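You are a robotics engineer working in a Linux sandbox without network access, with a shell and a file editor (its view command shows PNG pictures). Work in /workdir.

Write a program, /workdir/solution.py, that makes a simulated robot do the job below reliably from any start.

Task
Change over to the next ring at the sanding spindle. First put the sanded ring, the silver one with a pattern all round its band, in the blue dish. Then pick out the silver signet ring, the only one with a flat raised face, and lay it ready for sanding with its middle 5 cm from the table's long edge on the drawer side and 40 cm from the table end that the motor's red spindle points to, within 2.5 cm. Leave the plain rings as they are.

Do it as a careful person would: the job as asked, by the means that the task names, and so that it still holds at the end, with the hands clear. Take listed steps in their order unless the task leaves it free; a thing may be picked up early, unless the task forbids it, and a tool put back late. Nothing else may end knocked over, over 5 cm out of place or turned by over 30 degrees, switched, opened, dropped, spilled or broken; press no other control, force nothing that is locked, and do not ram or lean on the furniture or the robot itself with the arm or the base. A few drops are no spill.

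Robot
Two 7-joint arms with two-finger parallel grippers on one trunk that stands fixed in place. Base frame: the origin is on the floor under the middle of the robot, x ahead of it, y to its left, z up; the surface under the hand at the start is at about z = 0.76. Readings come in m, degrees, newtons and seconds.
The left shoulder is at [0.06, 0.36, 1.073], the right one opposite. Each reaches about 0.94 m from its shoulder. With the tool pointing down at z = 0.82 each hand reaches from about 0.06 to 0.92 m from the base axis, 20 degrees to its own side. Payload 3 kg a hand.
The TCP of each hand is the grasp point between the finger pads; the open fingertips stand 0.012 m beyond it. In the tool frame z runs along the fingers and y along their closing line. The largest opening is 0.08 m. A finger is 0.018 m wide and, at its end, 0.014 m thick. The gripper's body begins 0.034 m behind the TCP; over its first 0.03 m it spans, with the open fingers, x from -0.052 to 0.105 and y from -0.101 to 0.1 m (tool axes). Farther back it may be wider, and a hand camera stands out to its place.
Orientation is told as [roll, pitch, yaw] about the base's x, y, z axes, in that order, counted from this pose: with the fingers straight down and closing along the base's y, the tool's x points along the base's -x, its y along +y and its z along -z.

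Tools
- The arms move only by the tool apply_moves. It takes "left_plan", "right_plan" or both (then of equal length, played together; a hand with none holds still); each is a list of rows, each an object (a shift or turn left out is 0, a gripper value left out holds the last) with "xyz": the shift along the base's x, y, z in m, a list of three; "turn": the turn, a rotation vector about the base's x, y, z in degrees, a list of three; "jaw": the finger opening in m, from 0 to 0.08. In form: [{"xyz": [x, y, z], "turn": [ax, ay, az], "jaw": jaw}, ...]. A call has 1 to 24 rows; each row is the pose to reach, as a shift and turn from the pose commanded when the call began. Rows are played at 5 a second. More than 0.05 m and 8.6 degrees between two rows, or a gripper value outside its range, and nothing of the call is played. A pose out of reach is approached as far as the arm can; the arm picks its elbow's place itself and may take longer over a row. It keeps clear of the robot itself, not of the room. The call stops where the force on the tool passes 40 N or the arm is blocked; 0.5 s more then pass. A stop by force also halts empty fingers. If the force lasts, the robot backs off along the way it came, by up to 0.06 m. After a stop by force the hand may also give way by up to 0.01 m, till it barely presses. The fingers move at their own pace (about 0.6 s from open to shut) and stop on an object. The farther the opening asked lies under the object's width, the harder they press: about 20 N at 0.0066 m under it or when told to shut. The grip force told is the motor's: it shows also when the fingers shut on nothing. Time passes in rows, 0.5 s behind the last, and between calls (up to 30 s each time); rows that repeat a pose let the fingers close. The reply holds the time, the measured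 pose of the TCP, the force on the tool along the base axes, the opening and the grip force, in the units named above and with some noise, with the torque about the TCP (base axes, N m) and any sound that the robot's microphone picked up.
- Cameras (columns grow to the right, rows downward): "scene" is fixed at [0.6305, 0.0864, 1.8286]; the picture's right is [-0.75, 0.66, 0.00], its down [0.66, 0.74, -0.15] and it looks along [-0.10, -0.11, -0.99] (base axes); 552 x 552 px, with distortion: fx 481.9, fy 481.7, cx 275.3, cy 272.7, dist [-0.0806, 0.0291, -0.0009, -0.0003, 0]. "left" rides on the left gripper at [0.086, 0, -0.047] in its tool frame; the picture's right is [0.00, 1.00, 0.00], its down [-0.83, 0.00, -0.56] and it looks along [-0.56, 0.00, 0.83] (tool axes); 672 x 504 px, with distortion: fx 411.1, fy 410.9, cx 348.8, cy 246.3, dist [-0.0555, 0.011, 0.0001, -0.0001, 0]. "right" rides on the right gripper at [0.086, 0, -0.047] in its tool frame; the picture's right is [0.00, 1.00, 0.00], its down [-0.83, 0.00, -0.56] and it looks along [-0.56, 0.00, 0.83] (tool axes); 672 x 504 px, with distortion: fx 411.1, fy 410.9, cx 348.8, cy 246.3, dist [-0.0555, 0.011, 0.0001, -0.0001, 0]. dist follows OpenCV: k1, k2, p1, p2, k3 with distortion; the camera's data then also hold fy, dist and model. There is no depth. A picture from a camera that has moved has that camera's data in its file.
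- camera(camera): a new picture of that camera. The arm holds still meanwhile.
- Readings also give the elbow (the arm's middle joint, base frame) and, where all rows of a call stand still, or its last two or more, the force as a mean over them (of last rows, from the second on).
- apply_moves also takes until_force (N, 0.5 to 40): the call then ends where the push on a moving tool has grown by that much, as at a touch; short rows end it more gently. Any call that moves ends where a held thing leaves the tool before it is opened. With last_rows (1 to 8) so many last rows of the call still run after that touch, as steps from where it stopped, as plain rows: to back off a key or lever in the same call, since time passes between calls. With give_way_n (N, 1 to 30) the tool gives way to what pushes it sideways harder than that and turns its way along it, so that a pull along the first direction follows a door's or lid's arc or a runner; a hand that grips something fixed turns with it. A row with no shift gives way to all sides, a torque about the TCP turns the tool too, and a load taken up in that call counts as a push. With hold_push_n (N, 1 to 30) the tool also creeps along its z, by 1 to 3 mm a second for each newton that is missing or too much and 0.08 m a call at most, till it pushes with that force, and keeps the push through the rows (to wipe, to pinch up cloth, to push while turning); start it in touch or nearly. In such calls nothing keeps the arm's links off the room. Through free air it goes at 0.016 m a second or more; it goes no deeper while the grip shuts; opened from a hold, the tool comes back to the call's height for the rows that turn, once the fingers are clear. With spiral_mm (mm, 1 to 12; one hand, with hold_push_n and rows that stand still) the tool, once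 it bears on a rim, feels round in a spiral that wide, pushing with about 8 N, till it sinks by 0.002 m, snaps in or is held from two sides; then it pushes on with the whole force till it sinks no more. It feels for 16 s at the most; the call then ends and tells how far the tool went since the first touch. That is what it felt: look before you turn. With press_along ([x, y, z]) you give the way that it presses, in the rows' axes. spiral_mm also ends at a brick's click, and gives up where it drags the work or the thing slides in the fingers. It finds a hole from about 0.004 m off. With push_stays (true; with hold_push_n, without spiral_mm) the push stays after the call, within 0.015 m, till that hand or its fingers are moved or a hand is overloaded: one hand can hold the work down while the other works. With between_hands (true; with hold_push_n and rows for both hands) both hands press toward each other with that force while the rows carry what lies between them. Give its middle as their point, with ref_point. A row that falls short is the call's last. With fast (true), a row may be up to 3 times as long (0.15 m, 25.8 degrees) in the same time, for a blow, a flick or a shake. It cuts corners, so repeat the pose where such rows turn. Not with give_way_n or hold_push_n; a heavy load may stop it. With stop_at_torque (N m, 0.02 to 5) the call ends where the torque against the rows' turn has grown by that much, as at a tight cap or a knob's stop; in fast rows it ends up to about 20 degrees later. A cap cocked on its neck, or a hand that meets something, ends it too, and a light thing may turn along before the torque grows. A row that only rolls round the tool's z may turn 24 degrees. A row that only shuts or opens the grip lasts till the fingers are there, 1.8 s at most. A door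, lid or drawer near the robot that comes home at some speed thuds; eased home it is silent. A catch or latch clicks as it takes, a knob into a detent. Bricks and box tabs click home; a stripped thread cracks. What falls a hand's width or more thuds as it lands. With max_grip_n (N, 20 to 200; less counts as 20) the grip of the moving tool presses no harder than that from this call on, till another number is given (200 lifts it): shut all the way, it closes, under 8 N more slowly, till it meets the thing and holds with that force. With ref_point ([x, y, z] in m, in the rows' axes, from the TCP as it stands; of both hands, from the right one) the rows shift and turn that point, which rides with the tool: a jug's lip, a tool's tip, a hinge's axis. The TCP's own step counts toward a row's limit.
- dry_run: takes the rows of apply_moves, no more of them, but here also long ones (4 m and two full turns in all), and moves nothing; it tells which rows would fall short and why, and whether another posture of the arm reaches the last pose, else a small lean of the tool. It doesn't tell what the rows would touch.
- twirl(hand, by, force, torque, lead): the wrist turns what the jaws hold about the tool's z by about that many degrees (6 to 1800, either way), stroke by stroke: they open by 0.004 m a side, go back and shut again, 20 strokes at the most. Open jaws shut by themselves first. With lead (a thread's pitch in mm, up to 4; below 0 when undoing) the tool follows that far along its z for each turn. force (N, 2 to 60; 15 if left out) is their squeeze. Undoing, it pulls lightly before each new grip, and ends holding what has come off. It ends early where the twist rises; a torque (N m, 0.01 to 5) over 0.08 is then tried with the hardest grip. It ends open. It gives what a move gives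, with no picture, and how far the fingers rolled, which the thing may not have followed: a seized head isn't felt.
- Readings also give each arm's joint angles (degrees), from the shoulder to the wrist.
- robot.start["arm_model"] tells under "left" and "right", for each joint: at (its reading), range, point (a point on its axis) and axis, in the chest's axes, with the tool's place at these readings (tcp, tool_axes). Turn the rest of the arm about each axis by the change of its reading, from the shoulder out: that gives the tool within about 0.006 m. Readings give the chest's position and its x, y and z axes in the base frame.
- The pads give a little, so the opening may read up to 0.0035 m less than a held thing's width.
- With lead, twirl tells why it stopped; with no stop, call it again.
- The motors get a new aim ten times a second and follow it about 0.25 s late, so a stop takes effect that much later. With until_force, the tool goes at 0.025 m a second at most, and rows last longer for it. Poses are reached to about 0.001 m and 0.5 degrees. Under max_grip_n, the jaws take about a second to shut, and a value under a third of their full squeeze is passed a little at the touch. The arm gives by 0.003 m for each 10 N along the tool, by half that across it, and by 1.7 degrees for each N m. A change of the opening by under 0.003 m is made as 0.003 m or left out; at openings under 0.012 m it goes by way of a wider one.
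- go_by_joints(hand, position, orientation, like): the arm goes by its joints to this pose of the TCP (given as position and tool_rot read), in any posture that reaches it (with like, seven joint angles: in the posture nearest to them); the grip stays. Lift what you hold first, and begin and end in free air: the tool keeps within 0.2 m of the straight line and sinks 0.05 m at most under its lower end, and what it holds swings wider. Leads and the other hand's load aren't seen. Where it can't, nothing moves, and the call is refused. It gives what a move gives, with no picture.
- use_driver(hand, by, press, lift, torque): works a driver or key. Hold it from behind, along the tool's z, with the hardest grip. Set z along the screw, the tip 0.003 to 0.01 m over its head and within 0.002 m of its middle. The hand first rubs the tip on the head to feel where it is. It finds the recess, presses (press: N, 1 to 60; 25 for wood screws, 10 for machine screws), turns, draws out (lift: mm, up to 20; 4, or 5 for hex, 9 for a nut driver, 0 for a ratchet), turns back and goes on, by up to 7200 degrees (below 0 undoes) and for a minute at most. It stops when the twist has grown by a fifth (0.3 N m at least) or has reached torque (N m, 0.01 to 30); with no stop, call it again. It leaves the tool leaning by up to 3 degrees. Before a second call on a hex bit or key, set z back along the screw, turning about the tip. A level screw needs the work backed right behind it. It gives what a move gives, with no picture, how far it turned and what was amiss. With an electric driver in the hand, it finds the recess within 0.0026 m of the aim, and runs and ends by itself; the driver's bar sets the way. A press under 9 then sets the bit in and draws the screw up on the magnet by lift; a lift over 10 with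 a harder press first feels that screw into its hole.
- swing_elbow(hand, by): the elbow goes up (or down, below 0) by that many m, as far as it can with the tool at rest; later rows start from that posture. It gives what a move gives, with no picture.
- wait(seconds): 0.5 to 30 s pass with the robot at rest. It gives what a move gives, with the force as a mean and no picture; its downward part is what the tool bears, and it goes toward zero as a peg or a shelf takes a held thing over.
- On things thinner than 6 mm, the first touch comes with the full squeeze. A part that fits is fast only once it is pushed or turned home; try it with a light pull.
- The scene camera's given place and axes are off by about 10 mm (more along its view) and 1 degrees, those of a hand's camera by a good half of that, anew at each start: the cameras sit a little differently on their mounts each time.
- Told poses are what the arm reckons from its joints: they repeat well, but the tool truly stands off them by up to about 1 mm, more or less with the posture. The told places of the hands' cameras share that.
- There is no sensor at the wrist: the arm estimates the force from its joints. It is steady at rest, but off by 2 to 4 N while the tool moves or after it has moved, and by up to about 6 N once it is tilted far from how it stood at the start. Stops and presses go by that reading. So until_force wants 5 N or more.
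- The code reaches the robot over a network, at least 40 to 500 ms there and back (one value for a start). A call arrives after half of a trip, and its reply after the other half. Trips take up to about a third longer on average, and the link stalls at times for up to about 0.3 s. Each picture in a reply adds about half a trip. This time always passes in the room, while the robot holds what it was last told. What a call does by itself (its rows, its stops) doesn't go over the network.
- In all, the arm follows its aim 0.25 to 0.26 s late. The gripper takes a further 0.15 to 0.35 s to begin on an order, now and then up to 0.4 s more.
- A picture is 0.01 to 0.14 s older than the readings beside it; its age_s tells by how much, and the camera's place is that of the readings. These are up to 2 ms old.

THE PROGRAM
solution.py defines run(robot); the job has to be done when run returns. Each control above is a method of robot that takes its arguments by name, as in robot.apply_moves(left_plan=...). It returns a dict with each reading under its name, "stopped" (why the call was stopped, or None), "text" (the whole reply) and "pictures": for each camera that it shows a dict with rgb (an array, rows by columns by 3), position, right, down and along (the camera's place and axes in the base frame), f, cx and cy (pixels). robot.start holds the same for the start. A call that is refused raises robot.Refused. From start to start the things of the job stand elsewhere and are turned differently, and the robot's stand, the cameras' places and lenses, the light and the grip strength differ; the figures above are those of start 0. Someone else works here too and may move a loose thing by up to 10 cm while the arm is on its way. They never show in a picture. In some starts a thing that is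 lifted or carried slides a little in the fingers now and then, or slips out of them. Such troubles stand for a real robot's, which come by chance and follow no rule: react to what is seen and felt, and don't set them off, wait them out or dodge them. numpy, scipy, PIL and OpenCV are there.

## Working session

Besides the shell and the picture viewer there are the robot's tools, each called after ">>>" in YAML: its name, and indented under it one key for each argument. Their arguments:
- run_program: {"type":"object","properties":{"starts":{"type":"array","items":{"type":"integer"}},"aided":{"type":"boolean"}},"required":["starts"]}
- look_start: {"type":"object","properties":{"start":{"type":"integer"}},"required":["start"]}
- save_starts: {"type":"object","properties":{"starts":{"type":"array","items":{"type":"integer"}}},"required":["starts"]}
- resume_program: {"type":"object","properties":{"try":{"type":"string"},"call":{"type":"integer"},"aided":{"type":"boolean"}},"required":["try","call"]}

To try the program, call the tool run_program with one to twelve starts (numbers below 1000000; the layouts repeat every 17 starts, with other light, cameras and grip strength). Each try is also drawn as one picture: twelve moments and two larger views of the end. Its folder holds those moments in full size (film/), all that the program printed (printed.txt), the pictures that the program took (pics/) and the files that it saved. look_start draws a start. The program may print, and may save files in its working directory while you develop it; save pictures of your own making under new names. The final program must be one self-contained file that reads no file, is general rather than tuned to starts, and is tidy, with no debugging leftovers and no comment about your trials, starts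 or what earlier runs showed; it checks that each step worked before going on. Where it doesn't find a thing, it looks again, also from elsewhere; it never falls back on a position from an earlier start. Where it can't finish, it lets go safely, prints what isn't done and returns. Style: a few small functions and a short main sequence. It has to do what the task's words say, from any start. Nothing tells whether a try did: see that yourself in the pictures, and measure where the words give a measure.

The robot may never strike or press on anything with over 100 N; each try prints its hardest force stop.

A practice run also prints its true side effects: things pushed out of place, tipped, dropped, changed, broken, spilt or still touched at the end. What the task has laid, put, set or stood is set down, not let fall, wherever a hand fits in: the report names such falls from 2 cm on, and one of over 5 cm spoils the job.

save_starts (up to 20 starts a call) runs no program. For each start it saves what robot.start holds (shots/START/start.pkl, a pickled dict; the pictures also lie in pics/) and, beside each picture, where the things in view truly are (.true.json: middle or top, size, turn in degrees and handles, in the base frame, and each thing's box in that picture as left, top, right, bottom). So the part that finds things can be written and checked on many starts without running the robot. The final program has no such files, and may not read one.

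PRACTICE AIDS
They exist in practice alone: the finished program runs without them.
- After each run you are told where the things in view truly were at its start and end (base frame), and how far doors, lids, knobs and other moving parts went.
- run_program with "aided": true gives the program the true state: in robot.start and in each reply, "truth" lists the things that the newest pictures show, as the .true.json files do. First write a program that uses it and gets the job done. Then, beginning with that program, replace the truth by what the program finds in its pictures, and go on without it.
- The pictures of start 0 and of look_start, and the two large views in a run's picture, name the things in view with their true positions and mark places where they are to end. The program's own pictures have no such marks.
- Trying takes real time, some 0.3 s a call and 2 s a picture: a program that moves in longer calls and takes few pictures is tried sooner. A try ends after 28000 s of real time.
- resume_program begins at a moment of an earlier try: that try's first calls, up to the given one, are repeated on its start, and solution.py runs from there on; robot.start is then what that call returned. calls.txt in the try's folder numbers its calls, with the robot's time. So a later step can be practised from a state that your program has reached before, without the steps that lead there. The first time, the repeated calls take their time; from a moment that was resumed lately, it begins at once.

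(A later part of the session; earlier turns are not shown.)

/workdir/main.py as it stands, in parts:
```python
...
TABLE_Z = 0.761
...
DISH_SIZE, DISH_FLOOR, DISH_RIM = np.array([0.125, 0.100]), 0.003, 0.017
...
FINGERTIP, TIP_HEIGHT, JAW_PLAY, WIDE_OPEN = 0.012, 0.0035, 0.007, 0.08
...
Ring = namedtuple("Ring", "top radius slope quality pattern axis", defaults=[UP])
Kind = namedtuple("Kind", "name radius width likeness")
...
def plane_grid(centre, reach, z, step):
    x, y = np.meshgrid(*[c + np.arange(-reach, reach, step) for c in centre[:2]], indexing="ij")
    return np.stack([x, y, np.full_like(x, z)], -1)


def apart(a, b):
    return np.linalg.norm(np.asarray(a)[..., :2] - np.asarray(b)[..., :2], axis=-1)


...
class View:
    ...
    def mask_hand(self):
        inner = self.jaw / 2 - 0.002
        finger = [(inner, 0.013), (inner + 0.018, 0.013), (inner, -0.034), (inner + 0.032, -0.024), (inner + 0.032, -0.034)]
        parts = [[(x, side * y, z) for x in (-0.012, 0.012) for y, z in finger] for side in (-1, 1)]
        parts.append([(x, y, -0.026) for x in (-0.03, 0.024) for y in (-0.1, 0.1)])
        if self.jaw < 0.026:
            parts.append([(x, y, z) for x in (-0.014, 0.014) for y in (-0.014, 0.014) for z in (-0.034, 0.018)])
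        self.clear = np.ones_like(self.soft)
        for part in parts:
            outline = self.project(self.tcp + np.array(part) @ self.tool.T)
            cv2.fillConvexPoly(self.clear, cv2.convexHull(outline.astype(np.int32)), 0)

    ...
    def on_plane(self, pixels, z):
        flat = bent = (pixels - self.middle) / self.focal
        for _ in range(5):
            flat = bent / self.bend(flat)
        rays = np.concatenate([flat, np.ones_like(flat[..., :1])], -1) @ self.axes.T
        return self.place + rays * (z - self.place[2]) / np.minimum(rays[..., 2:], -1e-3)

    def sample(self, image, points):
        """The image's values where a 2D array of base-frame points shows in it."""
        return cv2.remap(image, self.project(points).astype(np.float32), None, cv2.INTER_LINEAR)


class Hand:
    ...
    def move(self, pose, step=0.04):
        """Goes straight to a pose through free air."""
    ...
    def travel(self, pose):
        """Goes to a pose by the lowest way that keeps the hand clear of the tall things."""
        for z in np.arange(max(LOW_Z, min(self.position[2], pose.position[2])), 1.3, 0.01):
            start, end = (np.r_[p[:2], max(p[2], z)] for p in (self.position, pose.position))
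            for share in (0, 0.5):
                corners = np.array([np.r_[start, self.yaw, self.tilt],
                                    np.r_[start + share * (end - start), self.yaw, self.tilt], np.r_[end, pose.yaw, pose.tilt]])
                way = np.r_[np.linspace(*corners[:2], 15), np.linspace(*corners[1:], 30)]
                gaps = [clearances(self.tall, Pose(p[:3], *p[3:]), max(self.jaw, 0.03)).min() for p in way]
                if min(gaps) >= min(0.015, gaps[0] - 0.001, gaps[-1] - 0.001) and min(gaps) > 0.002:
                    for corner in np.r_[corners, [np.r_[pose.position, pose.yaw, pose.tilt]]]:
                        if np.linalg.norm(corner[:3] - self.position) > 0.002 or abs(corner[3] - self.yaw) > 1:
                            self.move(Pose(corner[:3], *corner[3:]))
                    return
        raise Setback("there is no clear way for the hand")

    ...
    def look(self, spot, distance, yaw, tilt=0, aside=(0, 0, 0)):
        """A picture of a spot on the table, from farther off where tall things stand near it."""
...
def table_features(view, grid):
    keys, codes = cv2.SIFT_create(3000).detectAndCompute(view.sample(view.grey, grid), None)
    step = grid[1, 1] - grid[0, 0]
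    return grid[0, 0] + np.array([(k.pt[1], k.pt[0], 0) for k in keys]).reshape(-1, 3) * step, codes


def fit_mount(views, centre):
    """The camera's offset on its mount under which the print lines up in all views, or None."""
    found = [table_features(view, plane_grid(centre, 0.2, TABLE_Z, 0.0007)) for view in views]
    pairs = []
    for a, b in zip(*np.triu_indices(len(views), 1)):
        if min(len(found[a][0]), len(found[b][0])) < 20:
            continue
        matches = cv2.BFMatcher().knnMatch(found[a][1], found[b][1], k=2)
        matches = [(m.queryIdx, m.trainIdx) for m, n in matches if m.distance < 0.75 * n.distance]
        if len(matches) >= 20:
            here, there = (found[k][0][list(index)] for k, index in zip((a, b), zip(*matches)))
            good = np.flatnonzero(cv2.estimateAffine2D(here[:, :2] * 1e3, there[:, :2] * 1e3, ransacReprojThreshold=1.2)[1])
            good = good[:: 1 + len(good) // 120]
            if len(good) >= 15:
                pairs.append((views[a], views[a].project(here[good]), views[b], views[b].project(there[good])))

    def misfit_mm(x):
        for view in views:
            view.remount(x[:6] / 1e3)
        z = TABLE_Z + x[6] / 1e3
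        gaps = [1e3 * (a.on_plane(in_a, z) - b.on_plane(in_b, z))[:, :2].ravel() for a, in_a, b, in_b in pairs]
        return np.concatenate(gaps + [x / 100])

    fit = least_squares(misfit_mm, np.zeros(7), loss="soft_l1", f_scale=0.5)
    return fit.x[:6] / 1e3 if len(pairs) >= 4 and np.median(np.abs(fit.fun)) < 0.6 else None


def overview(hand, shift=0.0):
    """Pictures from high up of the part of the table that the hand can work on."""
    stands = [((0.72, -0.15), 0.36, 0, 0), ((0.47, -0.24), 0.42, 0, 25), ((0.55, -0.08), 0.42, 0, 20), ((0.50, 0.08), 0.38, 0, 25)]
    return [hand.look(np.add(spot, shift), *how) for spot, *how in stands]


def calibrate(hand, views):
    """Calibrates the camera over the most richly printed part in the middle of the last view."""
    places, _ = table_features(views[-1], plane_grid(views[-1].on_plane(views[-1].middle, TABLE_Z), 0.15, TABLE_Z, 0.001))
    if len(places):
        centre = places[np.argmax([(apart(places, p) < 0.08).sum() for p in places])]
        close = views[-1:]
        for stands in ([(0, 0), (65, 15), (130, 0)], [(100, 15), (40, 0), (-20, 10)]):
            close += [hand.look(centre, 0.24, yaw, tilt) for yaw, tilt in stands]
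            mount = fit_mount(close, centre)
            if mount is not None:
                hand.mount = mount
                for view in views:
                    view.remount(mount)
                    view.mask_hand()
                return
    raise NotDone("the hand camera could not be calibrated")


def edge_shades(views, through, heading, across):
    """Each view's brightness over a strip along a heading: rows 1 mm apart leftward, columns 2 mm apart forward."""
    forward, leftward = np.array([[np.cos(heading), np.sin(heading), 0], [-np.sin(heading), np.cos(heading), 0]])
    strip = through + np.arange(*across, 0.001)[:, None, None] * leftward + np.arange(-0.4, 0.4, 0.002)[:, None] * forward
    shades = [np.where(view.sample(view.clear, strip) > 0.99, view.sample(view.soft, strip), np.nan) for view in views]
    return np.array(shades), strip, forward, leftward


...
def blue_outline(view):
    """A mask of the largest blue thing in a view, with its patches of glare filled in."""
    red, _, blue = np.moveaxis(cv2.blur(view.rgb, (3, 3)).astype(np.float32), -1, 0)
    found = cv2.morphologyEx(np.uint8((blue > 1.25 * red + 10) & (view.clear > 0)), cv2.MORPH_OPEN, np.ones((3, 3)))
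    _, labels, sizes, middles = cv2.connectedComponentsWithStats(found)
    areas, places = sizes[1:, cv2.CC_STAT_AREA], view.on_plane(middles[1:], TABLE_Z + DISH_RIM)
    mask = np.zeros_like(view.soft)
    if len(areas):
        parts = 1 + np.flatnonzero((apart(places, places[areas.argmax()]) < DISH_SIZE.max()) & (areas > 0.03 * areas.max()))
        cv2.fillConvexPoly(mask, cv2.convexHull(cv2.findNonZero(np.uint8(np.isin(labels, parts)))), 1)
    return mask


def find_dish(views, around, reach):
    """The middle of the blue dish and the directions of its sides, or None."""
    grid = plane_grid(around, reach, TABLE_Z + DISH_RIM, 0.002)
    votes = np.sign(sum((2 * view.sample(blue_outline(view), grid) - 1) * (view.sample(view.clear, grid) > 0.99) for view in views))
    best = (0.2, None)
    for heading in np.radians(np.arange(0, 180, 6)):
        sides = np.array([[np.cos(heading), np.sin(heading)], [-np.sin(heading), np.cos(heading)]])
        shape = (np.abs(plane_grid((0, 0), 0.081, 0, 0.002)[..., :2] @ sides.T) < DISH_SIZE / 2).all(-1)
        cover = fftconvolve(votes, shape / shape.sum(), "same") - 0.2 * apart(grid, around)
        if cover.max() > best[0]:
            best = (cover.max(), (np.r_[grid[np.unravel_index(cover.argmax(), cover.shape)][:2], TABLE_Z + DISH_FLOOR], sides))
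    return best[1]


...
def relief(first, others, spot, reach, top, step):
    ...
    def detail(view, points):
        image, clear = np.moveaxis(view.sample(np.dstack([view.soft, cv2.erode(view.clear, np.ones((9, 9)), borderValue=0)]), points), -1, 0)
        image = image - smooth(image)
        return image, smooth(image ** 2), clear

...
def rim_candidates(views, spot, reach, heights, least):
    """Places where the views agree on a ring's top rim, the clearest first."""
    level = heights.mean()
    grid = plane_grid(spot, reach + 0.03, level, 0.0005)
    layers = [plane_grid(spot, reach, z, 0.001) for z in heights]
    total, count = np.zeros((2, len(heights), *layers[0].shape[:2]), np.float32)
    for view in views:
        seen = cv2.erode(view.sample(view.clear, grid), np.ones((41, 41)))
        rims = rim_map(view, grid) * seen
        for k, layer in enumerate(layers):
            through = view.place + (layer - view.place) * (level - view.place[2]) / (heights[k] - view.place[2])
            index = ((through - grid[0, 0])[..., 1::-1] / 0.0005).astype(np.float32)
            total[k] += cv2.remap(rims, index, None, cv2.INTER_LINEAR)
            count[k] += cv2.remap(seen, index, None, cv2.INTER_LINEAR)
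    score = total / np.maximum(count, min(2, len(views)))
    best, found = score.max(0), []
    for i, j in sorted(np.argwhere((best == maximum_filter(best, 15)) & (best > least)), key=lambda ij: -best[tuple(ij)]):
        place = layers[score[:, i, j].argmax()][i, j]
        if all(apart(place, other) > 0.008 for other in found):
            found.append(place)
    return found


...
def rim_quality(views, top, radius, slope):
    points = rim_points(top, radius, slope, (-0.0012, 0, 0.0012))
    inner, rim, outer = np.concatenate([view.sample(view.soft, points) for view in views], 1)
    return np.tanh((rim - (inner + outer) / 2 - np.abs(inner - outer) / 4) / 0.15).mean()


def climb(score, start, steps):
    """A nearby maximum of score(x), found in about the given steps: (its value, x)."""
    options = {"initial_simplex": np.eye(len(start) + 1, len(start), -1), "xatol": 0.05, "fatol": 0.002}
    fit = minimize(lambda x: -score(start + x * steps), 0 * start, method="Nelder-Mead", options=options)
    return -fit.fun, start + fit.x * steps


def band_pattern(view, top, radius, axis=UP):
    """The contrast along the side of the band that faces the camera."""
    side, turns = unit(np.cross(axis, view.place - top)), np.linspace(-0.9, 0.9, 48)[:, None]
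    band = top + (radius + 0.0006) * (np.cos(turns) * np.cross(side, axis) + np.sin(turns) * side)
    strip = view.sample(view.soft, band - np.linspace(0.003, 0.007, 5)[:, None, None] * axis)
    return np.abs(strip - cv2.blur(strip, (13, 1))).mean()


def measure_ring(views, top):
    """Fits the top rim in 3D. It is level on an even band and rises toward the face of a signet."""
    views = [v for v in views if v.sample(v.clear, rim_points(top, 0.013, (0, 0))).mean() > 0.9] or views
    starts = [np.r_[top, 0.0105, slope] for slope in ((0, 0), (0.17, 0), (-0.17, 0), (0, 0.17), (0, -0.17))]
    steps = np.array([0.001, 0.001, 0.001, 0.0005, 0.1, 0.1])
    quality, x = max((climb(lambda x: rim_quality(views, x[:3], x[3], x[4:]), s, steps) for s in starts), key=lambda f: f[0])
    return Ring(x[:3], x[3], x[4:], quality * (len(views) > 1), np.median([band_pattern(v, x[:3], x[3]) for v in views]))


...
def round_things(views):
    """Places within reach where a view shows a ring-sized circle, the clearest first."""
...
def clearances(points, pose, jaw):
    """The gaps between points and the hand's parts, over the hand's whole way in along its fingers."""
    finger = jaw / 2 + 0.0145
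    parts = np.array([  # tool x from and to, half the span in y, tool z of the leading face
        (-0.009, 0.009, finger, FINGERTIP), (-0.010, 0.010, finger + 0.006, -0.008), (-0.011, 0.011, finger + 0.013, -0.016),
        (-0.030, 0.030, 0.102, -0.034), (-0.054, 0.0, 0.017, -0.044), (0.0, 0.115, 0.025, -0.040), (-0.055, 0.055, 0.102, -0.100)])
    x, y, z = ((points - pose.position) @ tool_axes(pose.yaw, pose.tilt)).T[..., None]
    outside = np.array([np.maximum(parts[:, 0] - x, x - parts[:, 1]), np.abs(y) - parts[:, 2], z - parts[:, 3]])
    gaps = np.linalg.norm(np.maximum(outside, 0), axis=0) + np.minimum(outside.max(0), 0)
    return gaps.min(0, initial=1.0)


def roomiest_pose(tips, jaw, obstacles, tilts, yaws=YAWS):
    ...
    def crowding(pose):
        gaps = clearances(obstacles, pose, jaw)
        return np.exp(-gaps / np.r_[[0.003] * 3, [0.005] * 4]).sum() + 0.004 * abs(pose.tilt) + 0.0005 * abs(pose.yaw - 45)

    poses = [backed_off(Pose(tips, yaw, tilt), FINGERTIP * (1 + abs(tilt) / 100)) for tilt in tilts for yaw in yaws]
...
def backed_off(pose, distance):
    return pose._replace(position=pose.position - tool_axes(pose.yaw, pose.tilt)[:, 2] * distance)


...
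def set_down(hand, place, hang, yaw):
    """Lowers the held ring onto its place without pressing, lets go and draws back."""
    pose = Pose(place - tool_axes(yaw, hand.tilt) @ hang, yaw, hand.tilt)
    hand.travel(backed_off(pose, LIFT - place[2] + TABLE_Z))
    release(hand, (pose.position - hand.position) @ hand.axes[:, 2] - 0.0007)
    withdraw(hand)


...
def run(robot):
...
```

>>> resume_program:
  try: "runs/015_start428"
  call: 70
  aided: true

```text
start 428: the program ran to its end; ended at 274 s after 96 calls; force stops 0; side effects: none; picture: runs/018_start428/film.png
truly, at the start (base frame, m): large patterned polished silver ring middle [0.449, 0.163, 0.767], turned -71.0 degrees; dish for sanded rings middle [0.744, -0.238, 0.769], turned -5.0 degrees; mid-size cast silver signet ring middle [0.697, -0.051, 0.769], turned -140.0 degrees; newspaper before the tray top [0.39, 0.15, 0.762], turned -90.0 degrees; sanding spindle middle [0.461, 0.318, 0.845], turned to 0.0 degrees (shut 0.0, open 360.0); kitchen scale middle [0.49, -0.21, 0.769], turned -94.0 degrees; kitchen scale tare button middle [0.4, -0.259, 0.779], slid to -0.0 (shut 0.0, open 0.002); dust tray middle [0.529, 0.279, 0.783], turned -87.0 degrees; lower newspaper sheet middle [0.542, 0.24, 0.76], its own corners [[0.345, 0.391, 0.76], [0.37, 0.062, 0.76], [0.738, 0.089, 0.761], [0.714, 0.418, 0.761]], 100% lying open; upper newspaper sheet middle [0.54, 0.218, 0.761], its own corners [[0.343, 0.385, 0.761], [0.352, 0.041, 0.765], [0.737, 0.05, 0.764], [0.728, 0.395, 0.766]], 100% lying open; red polishing mop middle [0.635, 0.144, 0.769], turned -90.0 degrees; brown wire scrap middle [0.543, 0.159, 0.762], turned -90.0 degrees; large wide plain cast silver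 ring middle [0.702, -0.083, 0.769], turned -73.0 degrees; casting dish middle [0.715, -0.05, 0.769], turned -86.0 degrees; paint brush middle [0.465, -0.045, 0.768], turned 6.0 degrees; small narrow plain cast silver ring middle [0.402, 0.242, 0.764], turned -90.0 degrees
truly, at the end (base frame, m): large patterned polished silver ring middle [0.742, -0.238, 0.771], turned -111.0 degrees; dish for sanded rings middle [0.744, -0.238, 0.769], turned -5.0 degrees; mid-size cast silver signet ring middle [0.4, 0.093, 0.765], turned 124.0 degrees; newspaper before the tray top [0.39, 0.15, 0.762], turned -90.0 degrees; mid-size wide plain polished silver ring middle [0.455, 0.109, 0.772], turned -167.0 degrees; mid-size wide plain polished silver ring middle [0.456, 0.097, 0.766], turned 147.0 degrees; mid-size wide plain cast silver ring middle [0.48, 0.087, 0.765], turned -96.0 degrees; paint brush middle [0.465, -0.045, 0.768], turned 6.0 degrees; small narrow plain cast silver ring middle [0.503, 0.146, 0.765], turned -90.0 degrees; small narrow plain cast silver ring middle [0.402, 0.242, 0.764], turned -90.0 degrees; brown wire scrap middle [0.543, 0.159, 0.762], turned -90.0 degrees; upper newspaper sheet middle [0.54, 0.218, 0.761], its own corners [[0.343, 0.385, 0.761], [0.352, 0.041, 0.765], [0.737, 0.05, 0.764], [0.728, 0.395, 0.766]], 100% lying open; sanding spindle middle [0.461, 0.318, 0.845], turned to 0.0 degrees (shut 0.0, open 360.0); lower newspaper sheet middle [0.542, 0.24, 0.76], its own corners [[0.345, 0.391, 0.76], [0.37, 0.062, 0.76], [0.738, 0.089, 0.761], [0.714, 0.418, 0.761]], 100% lying open; dust tray middle [0.529, 0.279, 0.783], turned -87.0 degrees; red polishing mop middle [0.635, 0.144, 0.769], turned -90.0 degrees
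truly, parts that move: sanding spindle turns from 0 (shut) to 360 (open) degrees: 0 at the start, 0 to 0 on the way, 0 at the end; kitchen scale tare button slides from 0 (shut) to 2 (open) mm: -0 at the start, -0 to -0 on the way, -0 at the end; pliers handle turns from 0 (shut) to 35 (open) degrees: 0 at the start, 0 to 0 on the way, 0 at the end; table drawer slides from 0 (shut) to 330 (open) mm: 92 at the start, 92 to 92 on the way, 92 at the end
Done.
```

```bash
cd /workdir && for d in runs/016_* runs/017_* runs/018_*; do echo == $d; grep -E "TRUTH.*patterned|tumbled|RAISES|gaps|until_force|roomiest" $d/log.txt | cut -c1-200; done
```

```text
== runs/016_start303
      TRUTH large patterned polished silver ring ((0.558, 0.057, 0.772), 90)
tumbled_rings ((V10, V11, V12), [0.481, 0.136, 0.769]) -> () [2.7s]
tumbled_rings ((V13, V14, V15), [0.5, 0.195, 0.769]) -> () [2.3s]
tumbled_rings ((V16, V17, V18), [0.361, -0.003, 0.769]) -> () [2.5s]
tumbled_rings ((V19, V20, V21), [0.558, 0.057, 0.769]) -> (Ring([0.5563, 0.0581, 0.7827] r11.7 s0.00 q1.00 p0.145 axis=[-0.0888, 0.996, 0.002])) [2.8s]
roomiest_pose ([0.5563, 0.0581, 0.7767], 0.0205, arr(2616, 3), (0, -7, -14), (0, 4, 8)) -> ([0.5563, 0.0581, 0.7887], 8, 0) [0.0s]
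   gaps [ 4.4 23.9 25.9 28.  60.3 42.  91.2]
   mv#31 t167.5 8 {'until_force': 7}  [0.556, 0.0579, 0.7889] [-0.2, -0.2, 8.0] w 0.0204 g 0.0 F [-2.6, 2.3, -0.3]  
      TRUTH large patterned polished silver ring ((0.694, -0.197, 0.801), 90)
   mv#36 t178.6 11 {'until_force': 5}  [0.7, -0.1964, 0.7941] [0.0, -0.1, 9.9] w 0.0133 g 23.0 F [-0.3, 2.1, 0.1] stopped in row 11 (right hand): the force on the tool changed by as much as was asked;
      TRUTH large patterned polished silver ring ((0.705, -0.196, 0.776), 90)
tumbled_rings ((V26, V27, V28), [0.6996, -0.1964, 0.8911]) -> (Ring([0.7033, -0.1955, 0.7869] r11.7 s0.00 q1.00 p0.172 axis=[0.1695, -0.9855, -0.0073])) [2.1s]
roomiest_pose ([0.6969, 0.0006, 0.766], 0.02835, arr(3360, 3), (0, -7, -14), (-48, -44, -40, -36, -32, -28, -24, -20, -16, -12, -8, -4)) -> ([0.6969, 0.0006, 0.778], 52, 0) [0.1s]
   gaps [ 0.6  9.4 16.4 34.3 47.1 40.3 99.3]
   mv#57 t225.0 8 {'until_force': 7}  [0.6957, 0.0005, 0.7784] [-0.1, 0.0, 51.5] w 0.0281 g 0.1 F [-0.7, 2.8, 0.0]  
roomiest_pose ([0.398, 0.142, 0.7645], 0.034, arr(1797, 3), (0)) -> ([0.398, 0.142, 0.7765], 44, 0) [0.0s]
   gaps [23.3 25.8 30.3 32.  38.7 17.6 76.3]
   mv#61 t235.2 12 {'until_force': 5}  [0.3978, 0.1414, 0.7778] [0.1, -0.2, 44.1] w 0.0216 g 23.2 F [-1.4, 2.8, -1.2]  
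== runs/017_start422
      TRUTH large patterned polished silver ring ((0.536, -0.064, 0.772), 90)
tumbled_rings ((V10, V11, V12), [0.482, 0.136, 0.769]) -> () [2.6s]
tumbled_rings ((V13, V14, V15), [0.503, 0.195, 0.769]) -> () [2.9s]
tumbled_rings ((V16, V17, V18), [0.363, -0.005, 0.769]) -> () [2.3s]
tumbled_rings ((V19, V20, V21), [0.704, -0.032, 0.769]) -> () [2.7s]
tumbled_rings ((V22, V23, V24), [0.639, 0.196, 0.769]) -> () [2.2s]
tumbled_rings ((V25, V26, V27), [0.535, -0.064, 0.769]) -> (Ring([0.5367, -0.0634, 0.7837] r11.7 s0.00 q1.00 p0.160 axis=[-0.8323, 0.5543, 0.0005])) [2.4s]
roomiest_pose ([0.5367, -0.0634, 0.7777], 0.0205, arr(1964, 3), (0, -7, -14), (52, 56, 60)) -> ([0.5367, -0.0634, 0.7897], 52, 0) [0.0s]
   gaps [  0.7  20.7  28.7  42.6  56.9  51.6 108.6]
   mv#37 t230.8 8 {'until_force': 7}  [0.5377, -0.0633, 0.7902] [0.0, 0.2, 52.0] w 0.0205 g 0.0 F [-0.3, -2.0, -0.4] stopped in row 8 (right hand): the force on the tool changed by as much as was aske
      TRUTH large patterned polished silver ring ((0.698, -0.196, 0.803), 93)
   mv#42 t241.4 11 {'until_force': 5}  [0.701, -0.1963, 0.795] [0.0, 0.0, 10.1] w 0.0129 g 32.2 F [-0.6, -1.9, 0.5]  
      TRUTH large patterned polished silver ring ((0.686, -0.198, 0.776), 90)
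tumbled_rings ((V32, V33, V34), [0.7012, -0.1963, 0.8905]) -> (Ring([0.6859, -0.1971, 0.7871] r11.7 s0.00 q1.00 p0.121 axis=[-0.0783, 0.994, -0.0767])) [2.5s]
roomiest_pose ([0.6987, 0.0001, 0.7665], 0.02848, arr(3307, 3), (0, -7, -14), (-48, -44, -40, -36, -32, -28, -24, -20, -16, -12, -8, -4)) -> ([0.6997, -0.0011, 0.7793], 132, -7) [0.1s]
   gaps [ 1.  10.4 16.9 31.4 48.3 30.8 93.5]
   mv#62 t289.7 8 {'until_force': 7}  [0.7002, -0.0015, 0.7791] [0.0, -7.0, 132.2] w 0.0281 g 0.2 F [0.5, -2.1, 1.0]  
roomiest_pose ([0.4, 0.14, 0.7645], 0.034, arr(1792, 3), (-7)) -> ([0.3989, 0.1389, 0.7772], 44, -7) [0.0s]
   gaps [24.5 29.3 34.1 36.3 41.3 60.8 91.5]
   mv#66 t300.0 12 {'until_force': 5}  [0.3993, 0.1382, 0.7786] [-0.2, -6.8, 44.3] w 0.022 g 32.0 F [2.1, -2.2, 1.2]  
== runs/018_start428
      TRUTH large patterned polished silver ring ((0.496, 0.096, 0.773), 33)
tumbled_rings ((V10, V11, V12), [0.499, 0.098, 0.769]) -> (Ring([0.4956, 0.0955, 0.7853] r11.7 s0.00 q1.00 p0.156 axis=[-0.4755, -0.3685, -0.7988])) [2.1s]
roomiest_pose ([0.4956, 0.0955, 0.764], 0.0304, arr(1830, 3), (0, -7, -14), (28, 32, 36, 40, 44, 48)) -> ([0.4928, 0.0938, 0.7772], 32, -14) [0.0s]
   gaps [-5.7  4.3  8.2  9.6 38.6 26.3 44.4]
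   mv#22 t179.3 8 {'until_force': 7}  [0.4925, 0.0937, 0.7776] [0.0, -14.0, 31.8] w 0.0306 g 0.0 F [-0.7, 0.2, 2.2]  
      TRUTH large patterned polished silver ring ((0.748, -0.236, 0.803), 33)
   mv#27 t191.8 11 {'until_force': 5}  [0.7428, -0.2389, 0.7824] [0.0, -14.0, 10.3] w 0.0229 g 32.1 F [-0.6, 1.2, 1.4]  
      TRUTH large patterned polished silver ring ((0.742, -0.238, 0.771), 0)
roomiest_pose ([0.6971, -0.0509, 0.7686], 0.02824, arr(2719, 3), (0, -7, -14), (-48, -44, -40, -36, -32, -28, -24, -20, -16, -12, -8, -4)) -> ([0.6997, -0.053, 0.7819], 140, -14) [0.1s]
   gaps [-0.3 10.9 18.4 27.8 48.2 22.4 84.7]
   mv#47 t241.4 8 {'until_force': 7}  [0.7015, -0.0537, 0.7817] [0.0, -13.9, 140.3] w 0.0284 g 0.0 F [0.4, 0.4, 0.7]  
roomiest_pose ([0.4, 0.092, 0.7645], 0.034, arr(1302, 3), (-13.9)) -> ([0.3976, 0.0897, 0.7778], 44, -13.9) [0.0s]
   gaps [ 23.1  29.9  35.4  42.4  48.7  62.9 104.3]
   mv#52 t252.9 11 {'until_force': 5}  [0.3969, 0.0887, 0.7781] [0.2, -13.7, 43.9] w 0.0218 g 31.8 F [0.7, 0.8, 2.0]  
```

```bash
cd /workdir && cp main.py main_bak2.py && python3 - <<'E'
s=open('main.py').read()
def rep(a,b):
    global s
    assert s.count(a)==1,(s.count(a),a)
    s=s.replace(a,b)
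rep('''        finger = [(inner, 0.013), (inner + 0.018, 0.013), (inner, -0.034), (inner + 0.032, -0.024), (inner + 0.032, -0.034)]
''','''        finger = np.add((inner, 0), [(0, 0.013), (0.018, 0.013), (0, -0.034), (0.032, -0.024), (0.032, -0.034)])
''')
rep('''                corners = np.array([np.r_[start, self.yaw, self.tilt],
                                    np.r_[start + share * (end - start), self.yaw, self.tilt], np.r_[end, pose.yaw, pose.tilt]])
''','''                corners = np.array([np.r_[start, self.yaw, self.tilt],
                                    np.r_[start + share * (end - start), self.yaw, self.tilt],
                                    np.r_[end, pose.yaw, pose.tilt]])
''')
rep('''            good = np.flatnonzero(cv2.estimateAffine2D(here[:, :2] * 1e3, there[:, :2] * 1e3, ransacReprojThreshold=1.2)[1])
''','''            _, agreeing = cv2.estimateAffine2D(here[:, :2] * 1e3, there[:, :2] * 1e3, ransacReprojThreshold=1.2)
            good = np.flatnonzero(agreeing)
''')
rep('''    stands = [((0.72, -0.15), 0.36, 0, 0), ((0.47, -0.24), 0.42, 0, 25), ((0.55, -0.08), 0.42, 0, 20), ((0.50, 0.08), 0.38, 0, 25)]
    return [hand.look(np.add(spot, shift), *how) for spot, *how in stands]
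''','''    stands = [(0.72, -0.15, 0.36, 0), (0.47, -0.24, 0.42, 25), (0.55, -0.08, 0.42, 20), (0.50, 0.08, 0.38, 25)]
    return [hand.look((x + shift, y + shift), distance, 0, tilt) for x, y, distance, tilt in stands]
''')
rep('''    places, _ = table_features(views[-1], plane_grid(views[-1].on_plane(views[-1].middle, TABLE_Z), 0.15, TABLE_Z, 0.001))
''','''    last = views[-1]
    places, _ = table_features(last, plane_grid(last.on_plane(last.middle, TABLE_Z), 0.15, TABLE_Z, 0.001))
''')
rep("close = views[-1:]","close = [last]")
rep('''    strip = through + np.arange(*across, 0.001)[:, None, None] * leftward + np.arange(-0.4, 0.4, 0.002)[:, None] * forward
''','''    row = through + np.arange(-0.4, 0.4, 0.002)[:, None] * forward
    strip = row + np.arange(*across, 0.001)[:, None, None] * leftward
''')
rep('''        parts = 1 + np.flatnonzero((apart(places, places[areas.argmax()]) < DISH_SIZE.max()) & (areas > 0.03 * areas.max()))
''','''        near = apart(places, places[areas.argmax()]) < DISH_SIZE.max()
        parts = 1 + np.flatnonzero(near & (areas > 0.03 * areas.max()))
''')
rep('''    votes = np.sign(sum((2 * view.sample(blue_outline(view), grid) - 1) * (view.sample(view.clear, grid) > 0.99) for view in views))
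''','''    votes = np.sign(sum((2 * v.sample(blue_outline(v), grid) - 1) * (v.sample(v.clear, grid) > 0.99) for v in views))
''')
rep('''            best = (cover.max(), (np.r_[grid[np.unravel_index(cover.argmax(), cover.shape)][:2], TABLE_Z + DISH_FLOOR], sides))
''','''            middle = grid[np.unravel_index(cover.argmax(), cover.shape)]
            best = (cover.max(), (np.r_[middle[:2], TABLE_Z + DISH_FLOOR], sides))
''')
rep('''        image, clear = np.moveaxis(view.sample(np.dstack([view.soft, cv2.erode(view.clear, np.ones((9, 9)), borderValue=0)]), points), -1, 0)
''','''        layers = np.dstack([view.soft, cv2.erode(view.clear, np.ones((9, 9)), borderValue=0)])
        image, clear = np.moveaxis(view.sample(layers, points), -1, 0)
''')
rep('''    for i, j in sorted(np.argwhere((best == maximum_filter(best, 15)) & (best > least)), key=lambda ij: -best[tuple(ij)]):
''','''    peaks = np.argwhere((best == maximum_filter(best, 15)) & (best > least))
    for i, j in sorted(peaks, key=lambda ij: -best[tuple(ij)]):
''')
rep('''    quality, x = max((climb(lambda x: rim_quality(views, x[:3], x[3], x[4:]), s, steps) for s in starts), key=lambda f: f[0])
    return Ring(x[:3], x[3], x[4:], quality * (len(views) > 1), np.median([band_pattern(v, x[:3], x[3]) for v in views]))
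''','''    fits = [climb(lambda x: rim_quality(views, x[:3], x[3], x[4:]), start, steps) for start in starts]
    quality, x = max(fits, key=lambda fit: fit[0])
    pattern = np.median([band_pattern(view, x[:3], x[3]) for view in views])
    return Ring(x[:3], x[3], x[4:], quality * (len(views) > 1), pattern)
''')
rep('''        (-0.009, 0.009, finger, FINGERTIP), (-0.010, 0.010, finger + 0.006, -0.008), (-0.011, 0.011, finger + 0.013, -0.016),
        (-0.030, 0.030, 0.102, -0.034), (-0.054, 0.0, 0.017, -0.044), (0.0, 0.115, 0.025, -0.040), (-0.055, 0.055, 0.102, -0.100)])
''','''        (-0.009, 0.009, finger, FINGERTIP), (-0.010, 0.010, finger + 0.006, -0.008),
        (-0.011, 0.011, finger + 0.013, -0.016), (-0.030, 0.030, 0.102, -0.034), (-0.054, 0.0, 0.017, -0.044),
        (0.0, 0.115, 0.025, -0.040), (-0.055, 0.055, 0.102, -0.100)])
''')
rep('''        gaps = clearances(obstacles, pose, jaw)
        return np.exp(-gaps / np.r_[[0.003] * 3, [0.005] * 4]).sum() + 0.004 * abs(pose.tilt) + 0.0005 * abs(pose.yaw - 45)
''','''        nearness = np.exp(-clearances(obstacles, pose, jaw) / np.r_[[0.003] * 3, [0.005] * 4])
        return nearness.sum() + 0.004 * abs(pose.tilt) + 0.0005 * abs(pose.yaw - 45)
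''')
rep('''    """Lowers the held ring onto its place without pressing, lets go and draws back."""''','''    """Lowers the held ring onto its place without pressing, lets go and draws back."""''')
open('main.py','w').write(s)
E
awk 'length>120{print FILENAME":"FNR": "length}' main.py; python3 -c "import main"; wc -l main.py; sed -n 1,62p main.py; echo ...; sed -n '/^def search_spots/,$p' main.py
```

```text
736 main.py
"""Puts the patterned ring in the blue dish, then lays the signet ring ready for sanding.

The right hand does the work. It calibrates its camera on the printed paper, measures the table's
edges, finds rings by their rims, and maps what stands around a ring before it reaches for it.
"""
from collections import namedtuple
from contextlib import suppress

import cv2
import numpy as np
from scipy.ndimage import maximum_filter, median_filter
from scipy.optimize import least_squares, minimize
from scipy.signal import fftconvolve
from scipy.spatial.transform import Rotation

TABLE_Z = 0.761
FROM_LONG_EDGE, FROM_END, TOLERANCE = 0.05, 0.40, 0.025
DISH_SIZE, DISH_FLOOR, DISH_RIM = np.array([0.125, 0.100]), 0.003, 0.017

CAMERA_AT = np.array([0.086, 0.0, -0.047])
CAMERA_ALONG = np.array([-0.562, 0.0, 0.827])
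SHOULDER, REACH = np.array([0.06, -0.36]), 0.83
FINGERTIP, TIP_HEIGHT, JAW_PLAY, WIDE_OPEN = 0.012, 0.0035, 0.007, 0.08
LIFT, LOW_Z, HIGH_Z = 0.031, TABLE_Z + 0.048, TABLE_Z + 0.13
YAWS = range(-48, 160, 4)
UP = np.array([0.0, 0.0, 1.0])
ANGLES = np.linspace(0, 2 * np.pi, 72, endpoint=False)
CIRCLE = np.stack([np.cos(ANGLES), np.sin(ANGLES), 0 * ANGLES], -1)

Ring = namedtuple("Ring", "top radius slope quality pattern axis", defaults=[UP])
Kind = namedtuple("Kind", "name radius width likeness")
Pose = namedtuple("Pose", "position yaw tilt")

SANDED = Kind("patterned ring", 0.0117, 0.0135, lambda r: r.pattern / 0.055 * (r.radius > 0.0111))
SIGNET = Kind("signet ring", 0.0107, 0.0095,
              lambda r: np.hypot(*r.slope) / 0.11 * (np.hypot(*r.slope) < 0.33) * (r.quality > 0.55))


class NotDone(Exception):
    """The job can't be finished."""


class Setback(Exception):
    """A step went wrong in a way that a new look and a new try can mend."""


def tool_axes(yaw, tilt):
    """The tool's axes, turned by yaw about the vertical and tilted about its closing line."""
    return Rotation.from_euler("yz", [tilt, yaw], degrees=True).as_matrix() @ np.diag([-1.0, 1.0, -1.0])


def plane_grid(centre, reach, z, step):
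    x, y = np.meshgrid(*[c + np.arange(-reach, reach, step) for c in centre[:2]], indexing="ij")
    return np.stack([x, y, np.full_like(x, z)], -1)


def apart(a, b):
    return np.linalg.norm(np.asarray(a)[..., :2] - np.asarray(b)[..., :2], axis=-1)


def unit(vectors):
    return vectors / np.linalg.norm(vectors, axis=-1, keepdims=True)
...
def search_spots(hand, hints):
    """Where to look for a ring: at the hints, then at what fresh overviews show, nearest to the first hint first."""
    yield from hints
    for shift in (0.0, 0.05):
        yield from sorted(round_things(overview(hand, shift)), key=lambda spot: apart(spot, hints[0]))


def find_ring(hand, kind, hints):
    """The ring of that kind and the rings around it, with the pictures that show them."""
    visited = []
    for spot in search_spots(hand, hints):
        if any(apart(spot, other) < 0.05 for other in visited):
            continue
        for _ in range(3):
            visited.append(spot)
            rings, views = inspect(hand, spot)
            if kind is SANDED and all(kind.likeness(ring) < 0.7 for ring in rings):
                rings += tumbled_rings(views, spot)
            rings.sort(key=kind.likeness, reverse=True)
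            if not rings or kind.likeness(rings[0]) < 0.7:
                break
            if kind.likeness(rings[0]) > 1 and apart(rings[0].top, spot) < 0.04:
                return rings[0], rings[1:], views
            spot = rings[0].top
    raise NotDone(f"the {kind.name} was not found")


# ---------------------------------------------------------------- gripping and setting down

def clearances(points, pose, jaw):
    """The gaps between points and the hand's parts, over the hand's whole way in along its fingers."""
    finger = jaw / 2 + 0.0145
    parts = np.array([  # tool x from and to, half the span in y, tool z of the leading face
        (-0.009, 0.009, finger, FINGERTIP), (-0.010, 0.010, finger + 0.006, -0.008),
        (-0.011, 0.011, finger + 0.013, -0.016), (-0.030, 0.030, 0.102, -0.034), (-0.054, 0.0, 0.017, -0.044),
        (0.0, 0.115, 0.025, -0.040), (-0.055, 0.055, 0.102, -0.100)])
    x, y, z = ((points - pose.position) @ tool_axes(pose.yaw, pose.tilt)).T[..., None]
    outside = np.array([np.maximum(parts[:, 0] - x, x - parts[:, 1]), np.abs(y) - parts[:, 2], z - parts[:, 3]])
    gaps = np.linalg.norm(np.maximum(outside, 0), axis=0) + np.minimum(outside.max(0), 0)
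    return gaps.min(0, initial=1.0)


def roomiest_pose(tips, jaw, obstacles, tilts, yaws=YAWS):
    """Of the poses in reach that bring the fingertips to a place, the one with the most room around the hand."""
    def crowding(pose):
        nearness = np.exp(-clearances(obstacles, pose, jaw) / np.r_[[0.003] * 3, [0.005] * 4])
        return nearness.sum() + 0.004 * abs(pose.tilt) + 0.0005 * abs(pose.yaw - 45)

    poses = [backed_off(Pose(tips, yaw, tilt), FINGERTIP * (1 + abs(tilt) / 100)) for tilt in tilts for yaw in yaws]
    reachable = [p for p in poses if apart(p.position - 0.21 * tool_axes(p.yaw, p.tilt)[:, 2], SHOULDER) < REACH]
    if not reachable:
        raise NotDone("a ring or its place is out of reach")
    return min(reachable, key=crowding)


def backed_off(pose, distance):
    return pose._replace(position=pose.position - tool_axes(pose.yaw, pose.tilt)[:, 2] * distance)


def sighted_shift(view, ring):
    """How far the ring lies from where it was measured, by a last picture from just above it."""
    tops = rim_candidates([view], ring.top, 0.012, ring.top[2:], 0.25)
    fits = [climb(lambda xy: rim_quality([view], np.r_[xy, ring.top[2]], ring.radius, ring.slope), top[:2], 0.001)
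            for top in [ring.top] + tops[:1]]
    quality, xy = max(fits, key=lambda f: f[0])
    if quality < 0.25 or apart(xy, ring.top) > 0.006:
        raise Setback("the ring is no longer where it was")
    return np.r_[xy - ring.top[:2], 0]


def plan_grip(hand, ring, foot, neighbours, span, on_edge):
    """Maps what stands around a ring and tells the pose in which the open fingers fit around it."""
    around = scan(hand, (foot + ring.top) / 2, 0.20, 0.07, 0.055, spare=0.016)
    obstacles = np.concatenate([around[apart(around, ring.top) > ring.radius + 0.004], hand.tall]
                               + [rim_points(n.top, n.radius + 0.002, n.slope)[0] for n in neighbours])
    yaws = [yaw for yaw in YAWS if abs(tool_axes(yaw, 0)[:, 0 if on_edge else 1] @ ring.axis) < 0.12]
    tips = ring.top - UP * 0.006 if on_edge else foot + UP * TIP_HEIGHT
    return roomiest_pose(tips, span + JAW_PLAY, obstacles, (0, -7, -14), yaws)


def pick(hand, kind, ring, neighbours):
    """Grips the ring across its band, or by its faces if it is on edge, and lifts it.

    Tells how its foot hangs from the TCP, in tool axes.
    """
    foot, on_edge = ring.top - UP * standing_height(kind, ring.axis), abs(ring.axis[2]) < 0.3
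    span = kind.width if on_edge else 2 * ring.radius
    pose = plan_grip(hand, ring, foot, neighbours, span, on_edge)
    hand.set_jaw(span + JAW_PLAY)
    hand.travel(backed_off(pose, 0.04))
    shift = sighted_shift(hand.picture(), ring) if ring.axis is UP else 0
    pose = pose._replace(position=pose.position + shift)
    hand.move(backed_off(pose, 0.02), 0.01)
    hand.move(backed_off(pose, 0.02))
    hand.stroke(0.02, 0.003, until_force=7)
    if hand.position[2] > pose.position[2] + 0.003:
        raise Setback("a finger came down on something")
    hand.set_jaw(0)
    if abs(hand.jaw - span) > 0.005:
        raise Setback("the fingers did not close on the ring")
    hang = hand.axes.T @ (foot + shift - hand.position)
    hand.stroke(-LIFT, 0.008)
    return hang


def set_down(hand, place, hang, yaw):
    """Lowers the held ring onto its place without pressing, lets go and draws back."""
    pose = Pose(place - tool_axes(yaw, hand.tilt) @ hang, yaw, hand.tilt)
    hand.travel(backed_off(pose, LIFT - place[2] + TABLE_Z))
    release(hand, (pose.position - hand.position) @ hand.axes[:, 2] - 0.0007)
    withdraw(hand)


def release(hand, depth):
    """Lowers the held ring by that depth, or until it touches, and lets go."""
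    if hand.stroke(depth, 0.003, until_force=5):
        hand.stroke(-0.0018, 0.002)
    hand.set_jaw(hand.jaw + 0.010)


def withdraw(hand):
    """Draws the hand back along its fingers and opens it; a ring that it still holds is set down first."""
    hand.reading = hand.robot.wait(seconds=0.5)
    if hand.holding:
        with suppress(Setback):
            release(hand, hand.position[2] - TABLE_Z - FINGERTIP)
    if hand.position[2] < HIGH_Z:
        hand.stroke(hand.position[2] - HIGH_Z, 0.02)
    hand.set_jaw(WIDE_OPEN)


# ---------------------------------------------------------------- the job

def hover_over_dish(hand, middle):
    """Carries the ring over the blue dish, following the dish if it has been moved."""
    z = low = hand.position[2]
    for _ in range(8):
        hand.travel(Pose(np.r_[middle[:2], z], 10, hand.tilt))
        dish = find_dish([hand.picture()], middle, 0.22)
        if dish is not None and z == low and apart(dish[0], middle) < 0.012:
            return dish[0]
        middle, z = (middle, z + 0.07) if dish is None else (dish[0], low)
        if z > HIGH_Z + 0.15:
            break
    raise NotDone("the blue dish was not found")


def bring(hand, kind, hints, has_arrived, deliver):
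    """Picks and delivers a ring until a fresh look shows it in its place."""
    for _ in range(7):
        try:
            ring, neighbours, views = find_ring(hand, kind, hints)
            hints = [ring.top]
            if has_arrived(ring, views):
                return
            hang = pick(hand, kind, ring, neighbours)
            try:
                deliver(hang)
            finally:
                hints = [hand.position]
        except Setback as setback:
            print(f"{kind.name}: {setback}; looking again")
            withdraw(hand)
    raise NotDone(f"the {kind.name} could not be brought to its place")


def put_sanded_ring_in_dish(hand, hints, dish_middle):
    def in_dish(ring, views):
        dish = find_dish(views, ring.top, 0.15)
        return dish is not None and (np.abs(dish[1] @ (ring.top - dish[0])[:2]) < DISH_SIZE / 2 - 0.016).all()

    bring(hand, SANDED, hints, in_dish, lambda hang: set_down(hand, hover_over_dish(hand, dish_middle), hang, hand.yaw))


def lay_signet_ready(hand, hints, spot):
    obstacles = np.concatenate([scan(hand, spot, 0.22, 0.08, 0.055), hand.tall])

    def deliver(hang):
        set_down(hand, spot, hang, roomiest_pose(spot + UP * TIP_HEIGHT, 0.034, obstacles, [hand.tilt]).yaw)

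    bring(hand, SIGNET, hints, lambda ring, views: apart(ring.top, spot) < TOLERANCE / 2, deliver)


def survey(hand):
    """Calibrates and maps the bench; tells where rings may lie, and where the dish and the signet's place are."""
    views = overview(hand)
    calibrate(hand, views)
    for shift in (-0.06, 0.06, None):
        ready, dish = find_ready_spot(views), find_dish(views, (0.6, -0.1), 0.42)
        if ready is not None and dish is not None:
            points = scan(hand, ready + (0.08, 0.10, 0), 0.32, 0.2, 0.13)
            hand.tall = points[points[:, 2] > TABLE_Z + 0.033]
            return round_things(views), dish[0], ready
        if shift is not None:
            views = overview(hand, shift)
    raise NotDone("the table's corner or the blue dish was not found")


def run(robot):
    hand, left_to_do = Hand(robot), ["put the patterned ring in the blue dish", "lay the signet ring ready"]
    try:
        park_left_hand(robot)
        spots, dish, ready = survey(hand)
        put_sanded_ring_in_dish(hand, sorted(spots, key=lambda spot: apart(spot, ready) > 0.2), dish)
        left_to_do.pop(0)
        lay_signet_ready(hand, sorted(spots, key=lambda spot: apart(spot, ready) < 0.25), ready)
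        print("Done.")
    except (NotDone, Setback, robot.Refused) as reason:
        print(f"Not done: {' and '.join(left_to_do)} ({reason}).")
    with suppress(Setback, robot.Refused):
        withdraw(hand)
```

```bash
cd /workdir && python3 - <<'E'
s=open('main.py').read()
def rep(a,b):
    global s
    assert s.count(a)==1,(s.count(a),a)
    s=s.replace(a,b)
rep('''    """Where to look for a ring: at the hints, then at what fresh overviews show, nearest to the first hint first."""
    yield from hints
    for shift in (0.0, 0.05):
        yield from sorted(round_things(overview(hand, shift)), key=lambda spot: apart(spot, hints[0]))
''','''    """Where to look for a ring: at the hints, then at what fresh overviews show, the nearest first."""
    yield from hints
    here = hand.position
    for shift in (0.0, 0.05):
        yield from sorted(round_things(overview(hand, shift)), key=lambda spot: apart(spot, here))
''')
rep('''SANDED = Kind(''','''# A measured ring's likeness is over 1 where it is of that kind, and worth a closer look from 0.7 on.
SANDED = Kind(''')
rep('''    hand.move(backed_off(pose, 0.02))
''','''    hand.move(backed_off(pose, 0.02))  # takes out what is left of the arm's lag
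''')
rep('''def run(robot):
''','''def run(robot):
    """The sanded ring is looked for near the spindle first, the signet ring away from it."""
''')
rep('''    """The sanded ring is looked for near the spindle first, the signet ring away from it."""
''','''    """Does the changeover; it looks for the sanded ring near the spindle first, and for the signet away from it."""
''')
open('main.py','w').write(s)
E
awk 'length>120{print FILENAME":"FNR": "length}' main.py; python3 -c "import main"; grep -nE "open\(|pickle|truth|print\(" main.py; cp main.py solution.py; cp main.py final_v2.py; md5sum solution.py
```

```text
689:            print(f"{kind.name}: {setback}; looking again")
735:        print("Done.")
737:        print(f"Not done: {' and '.join(left_to_do)} ({reason}).")
d6f8fca12a04be0211677bd3c61e3f17  solution.py
```

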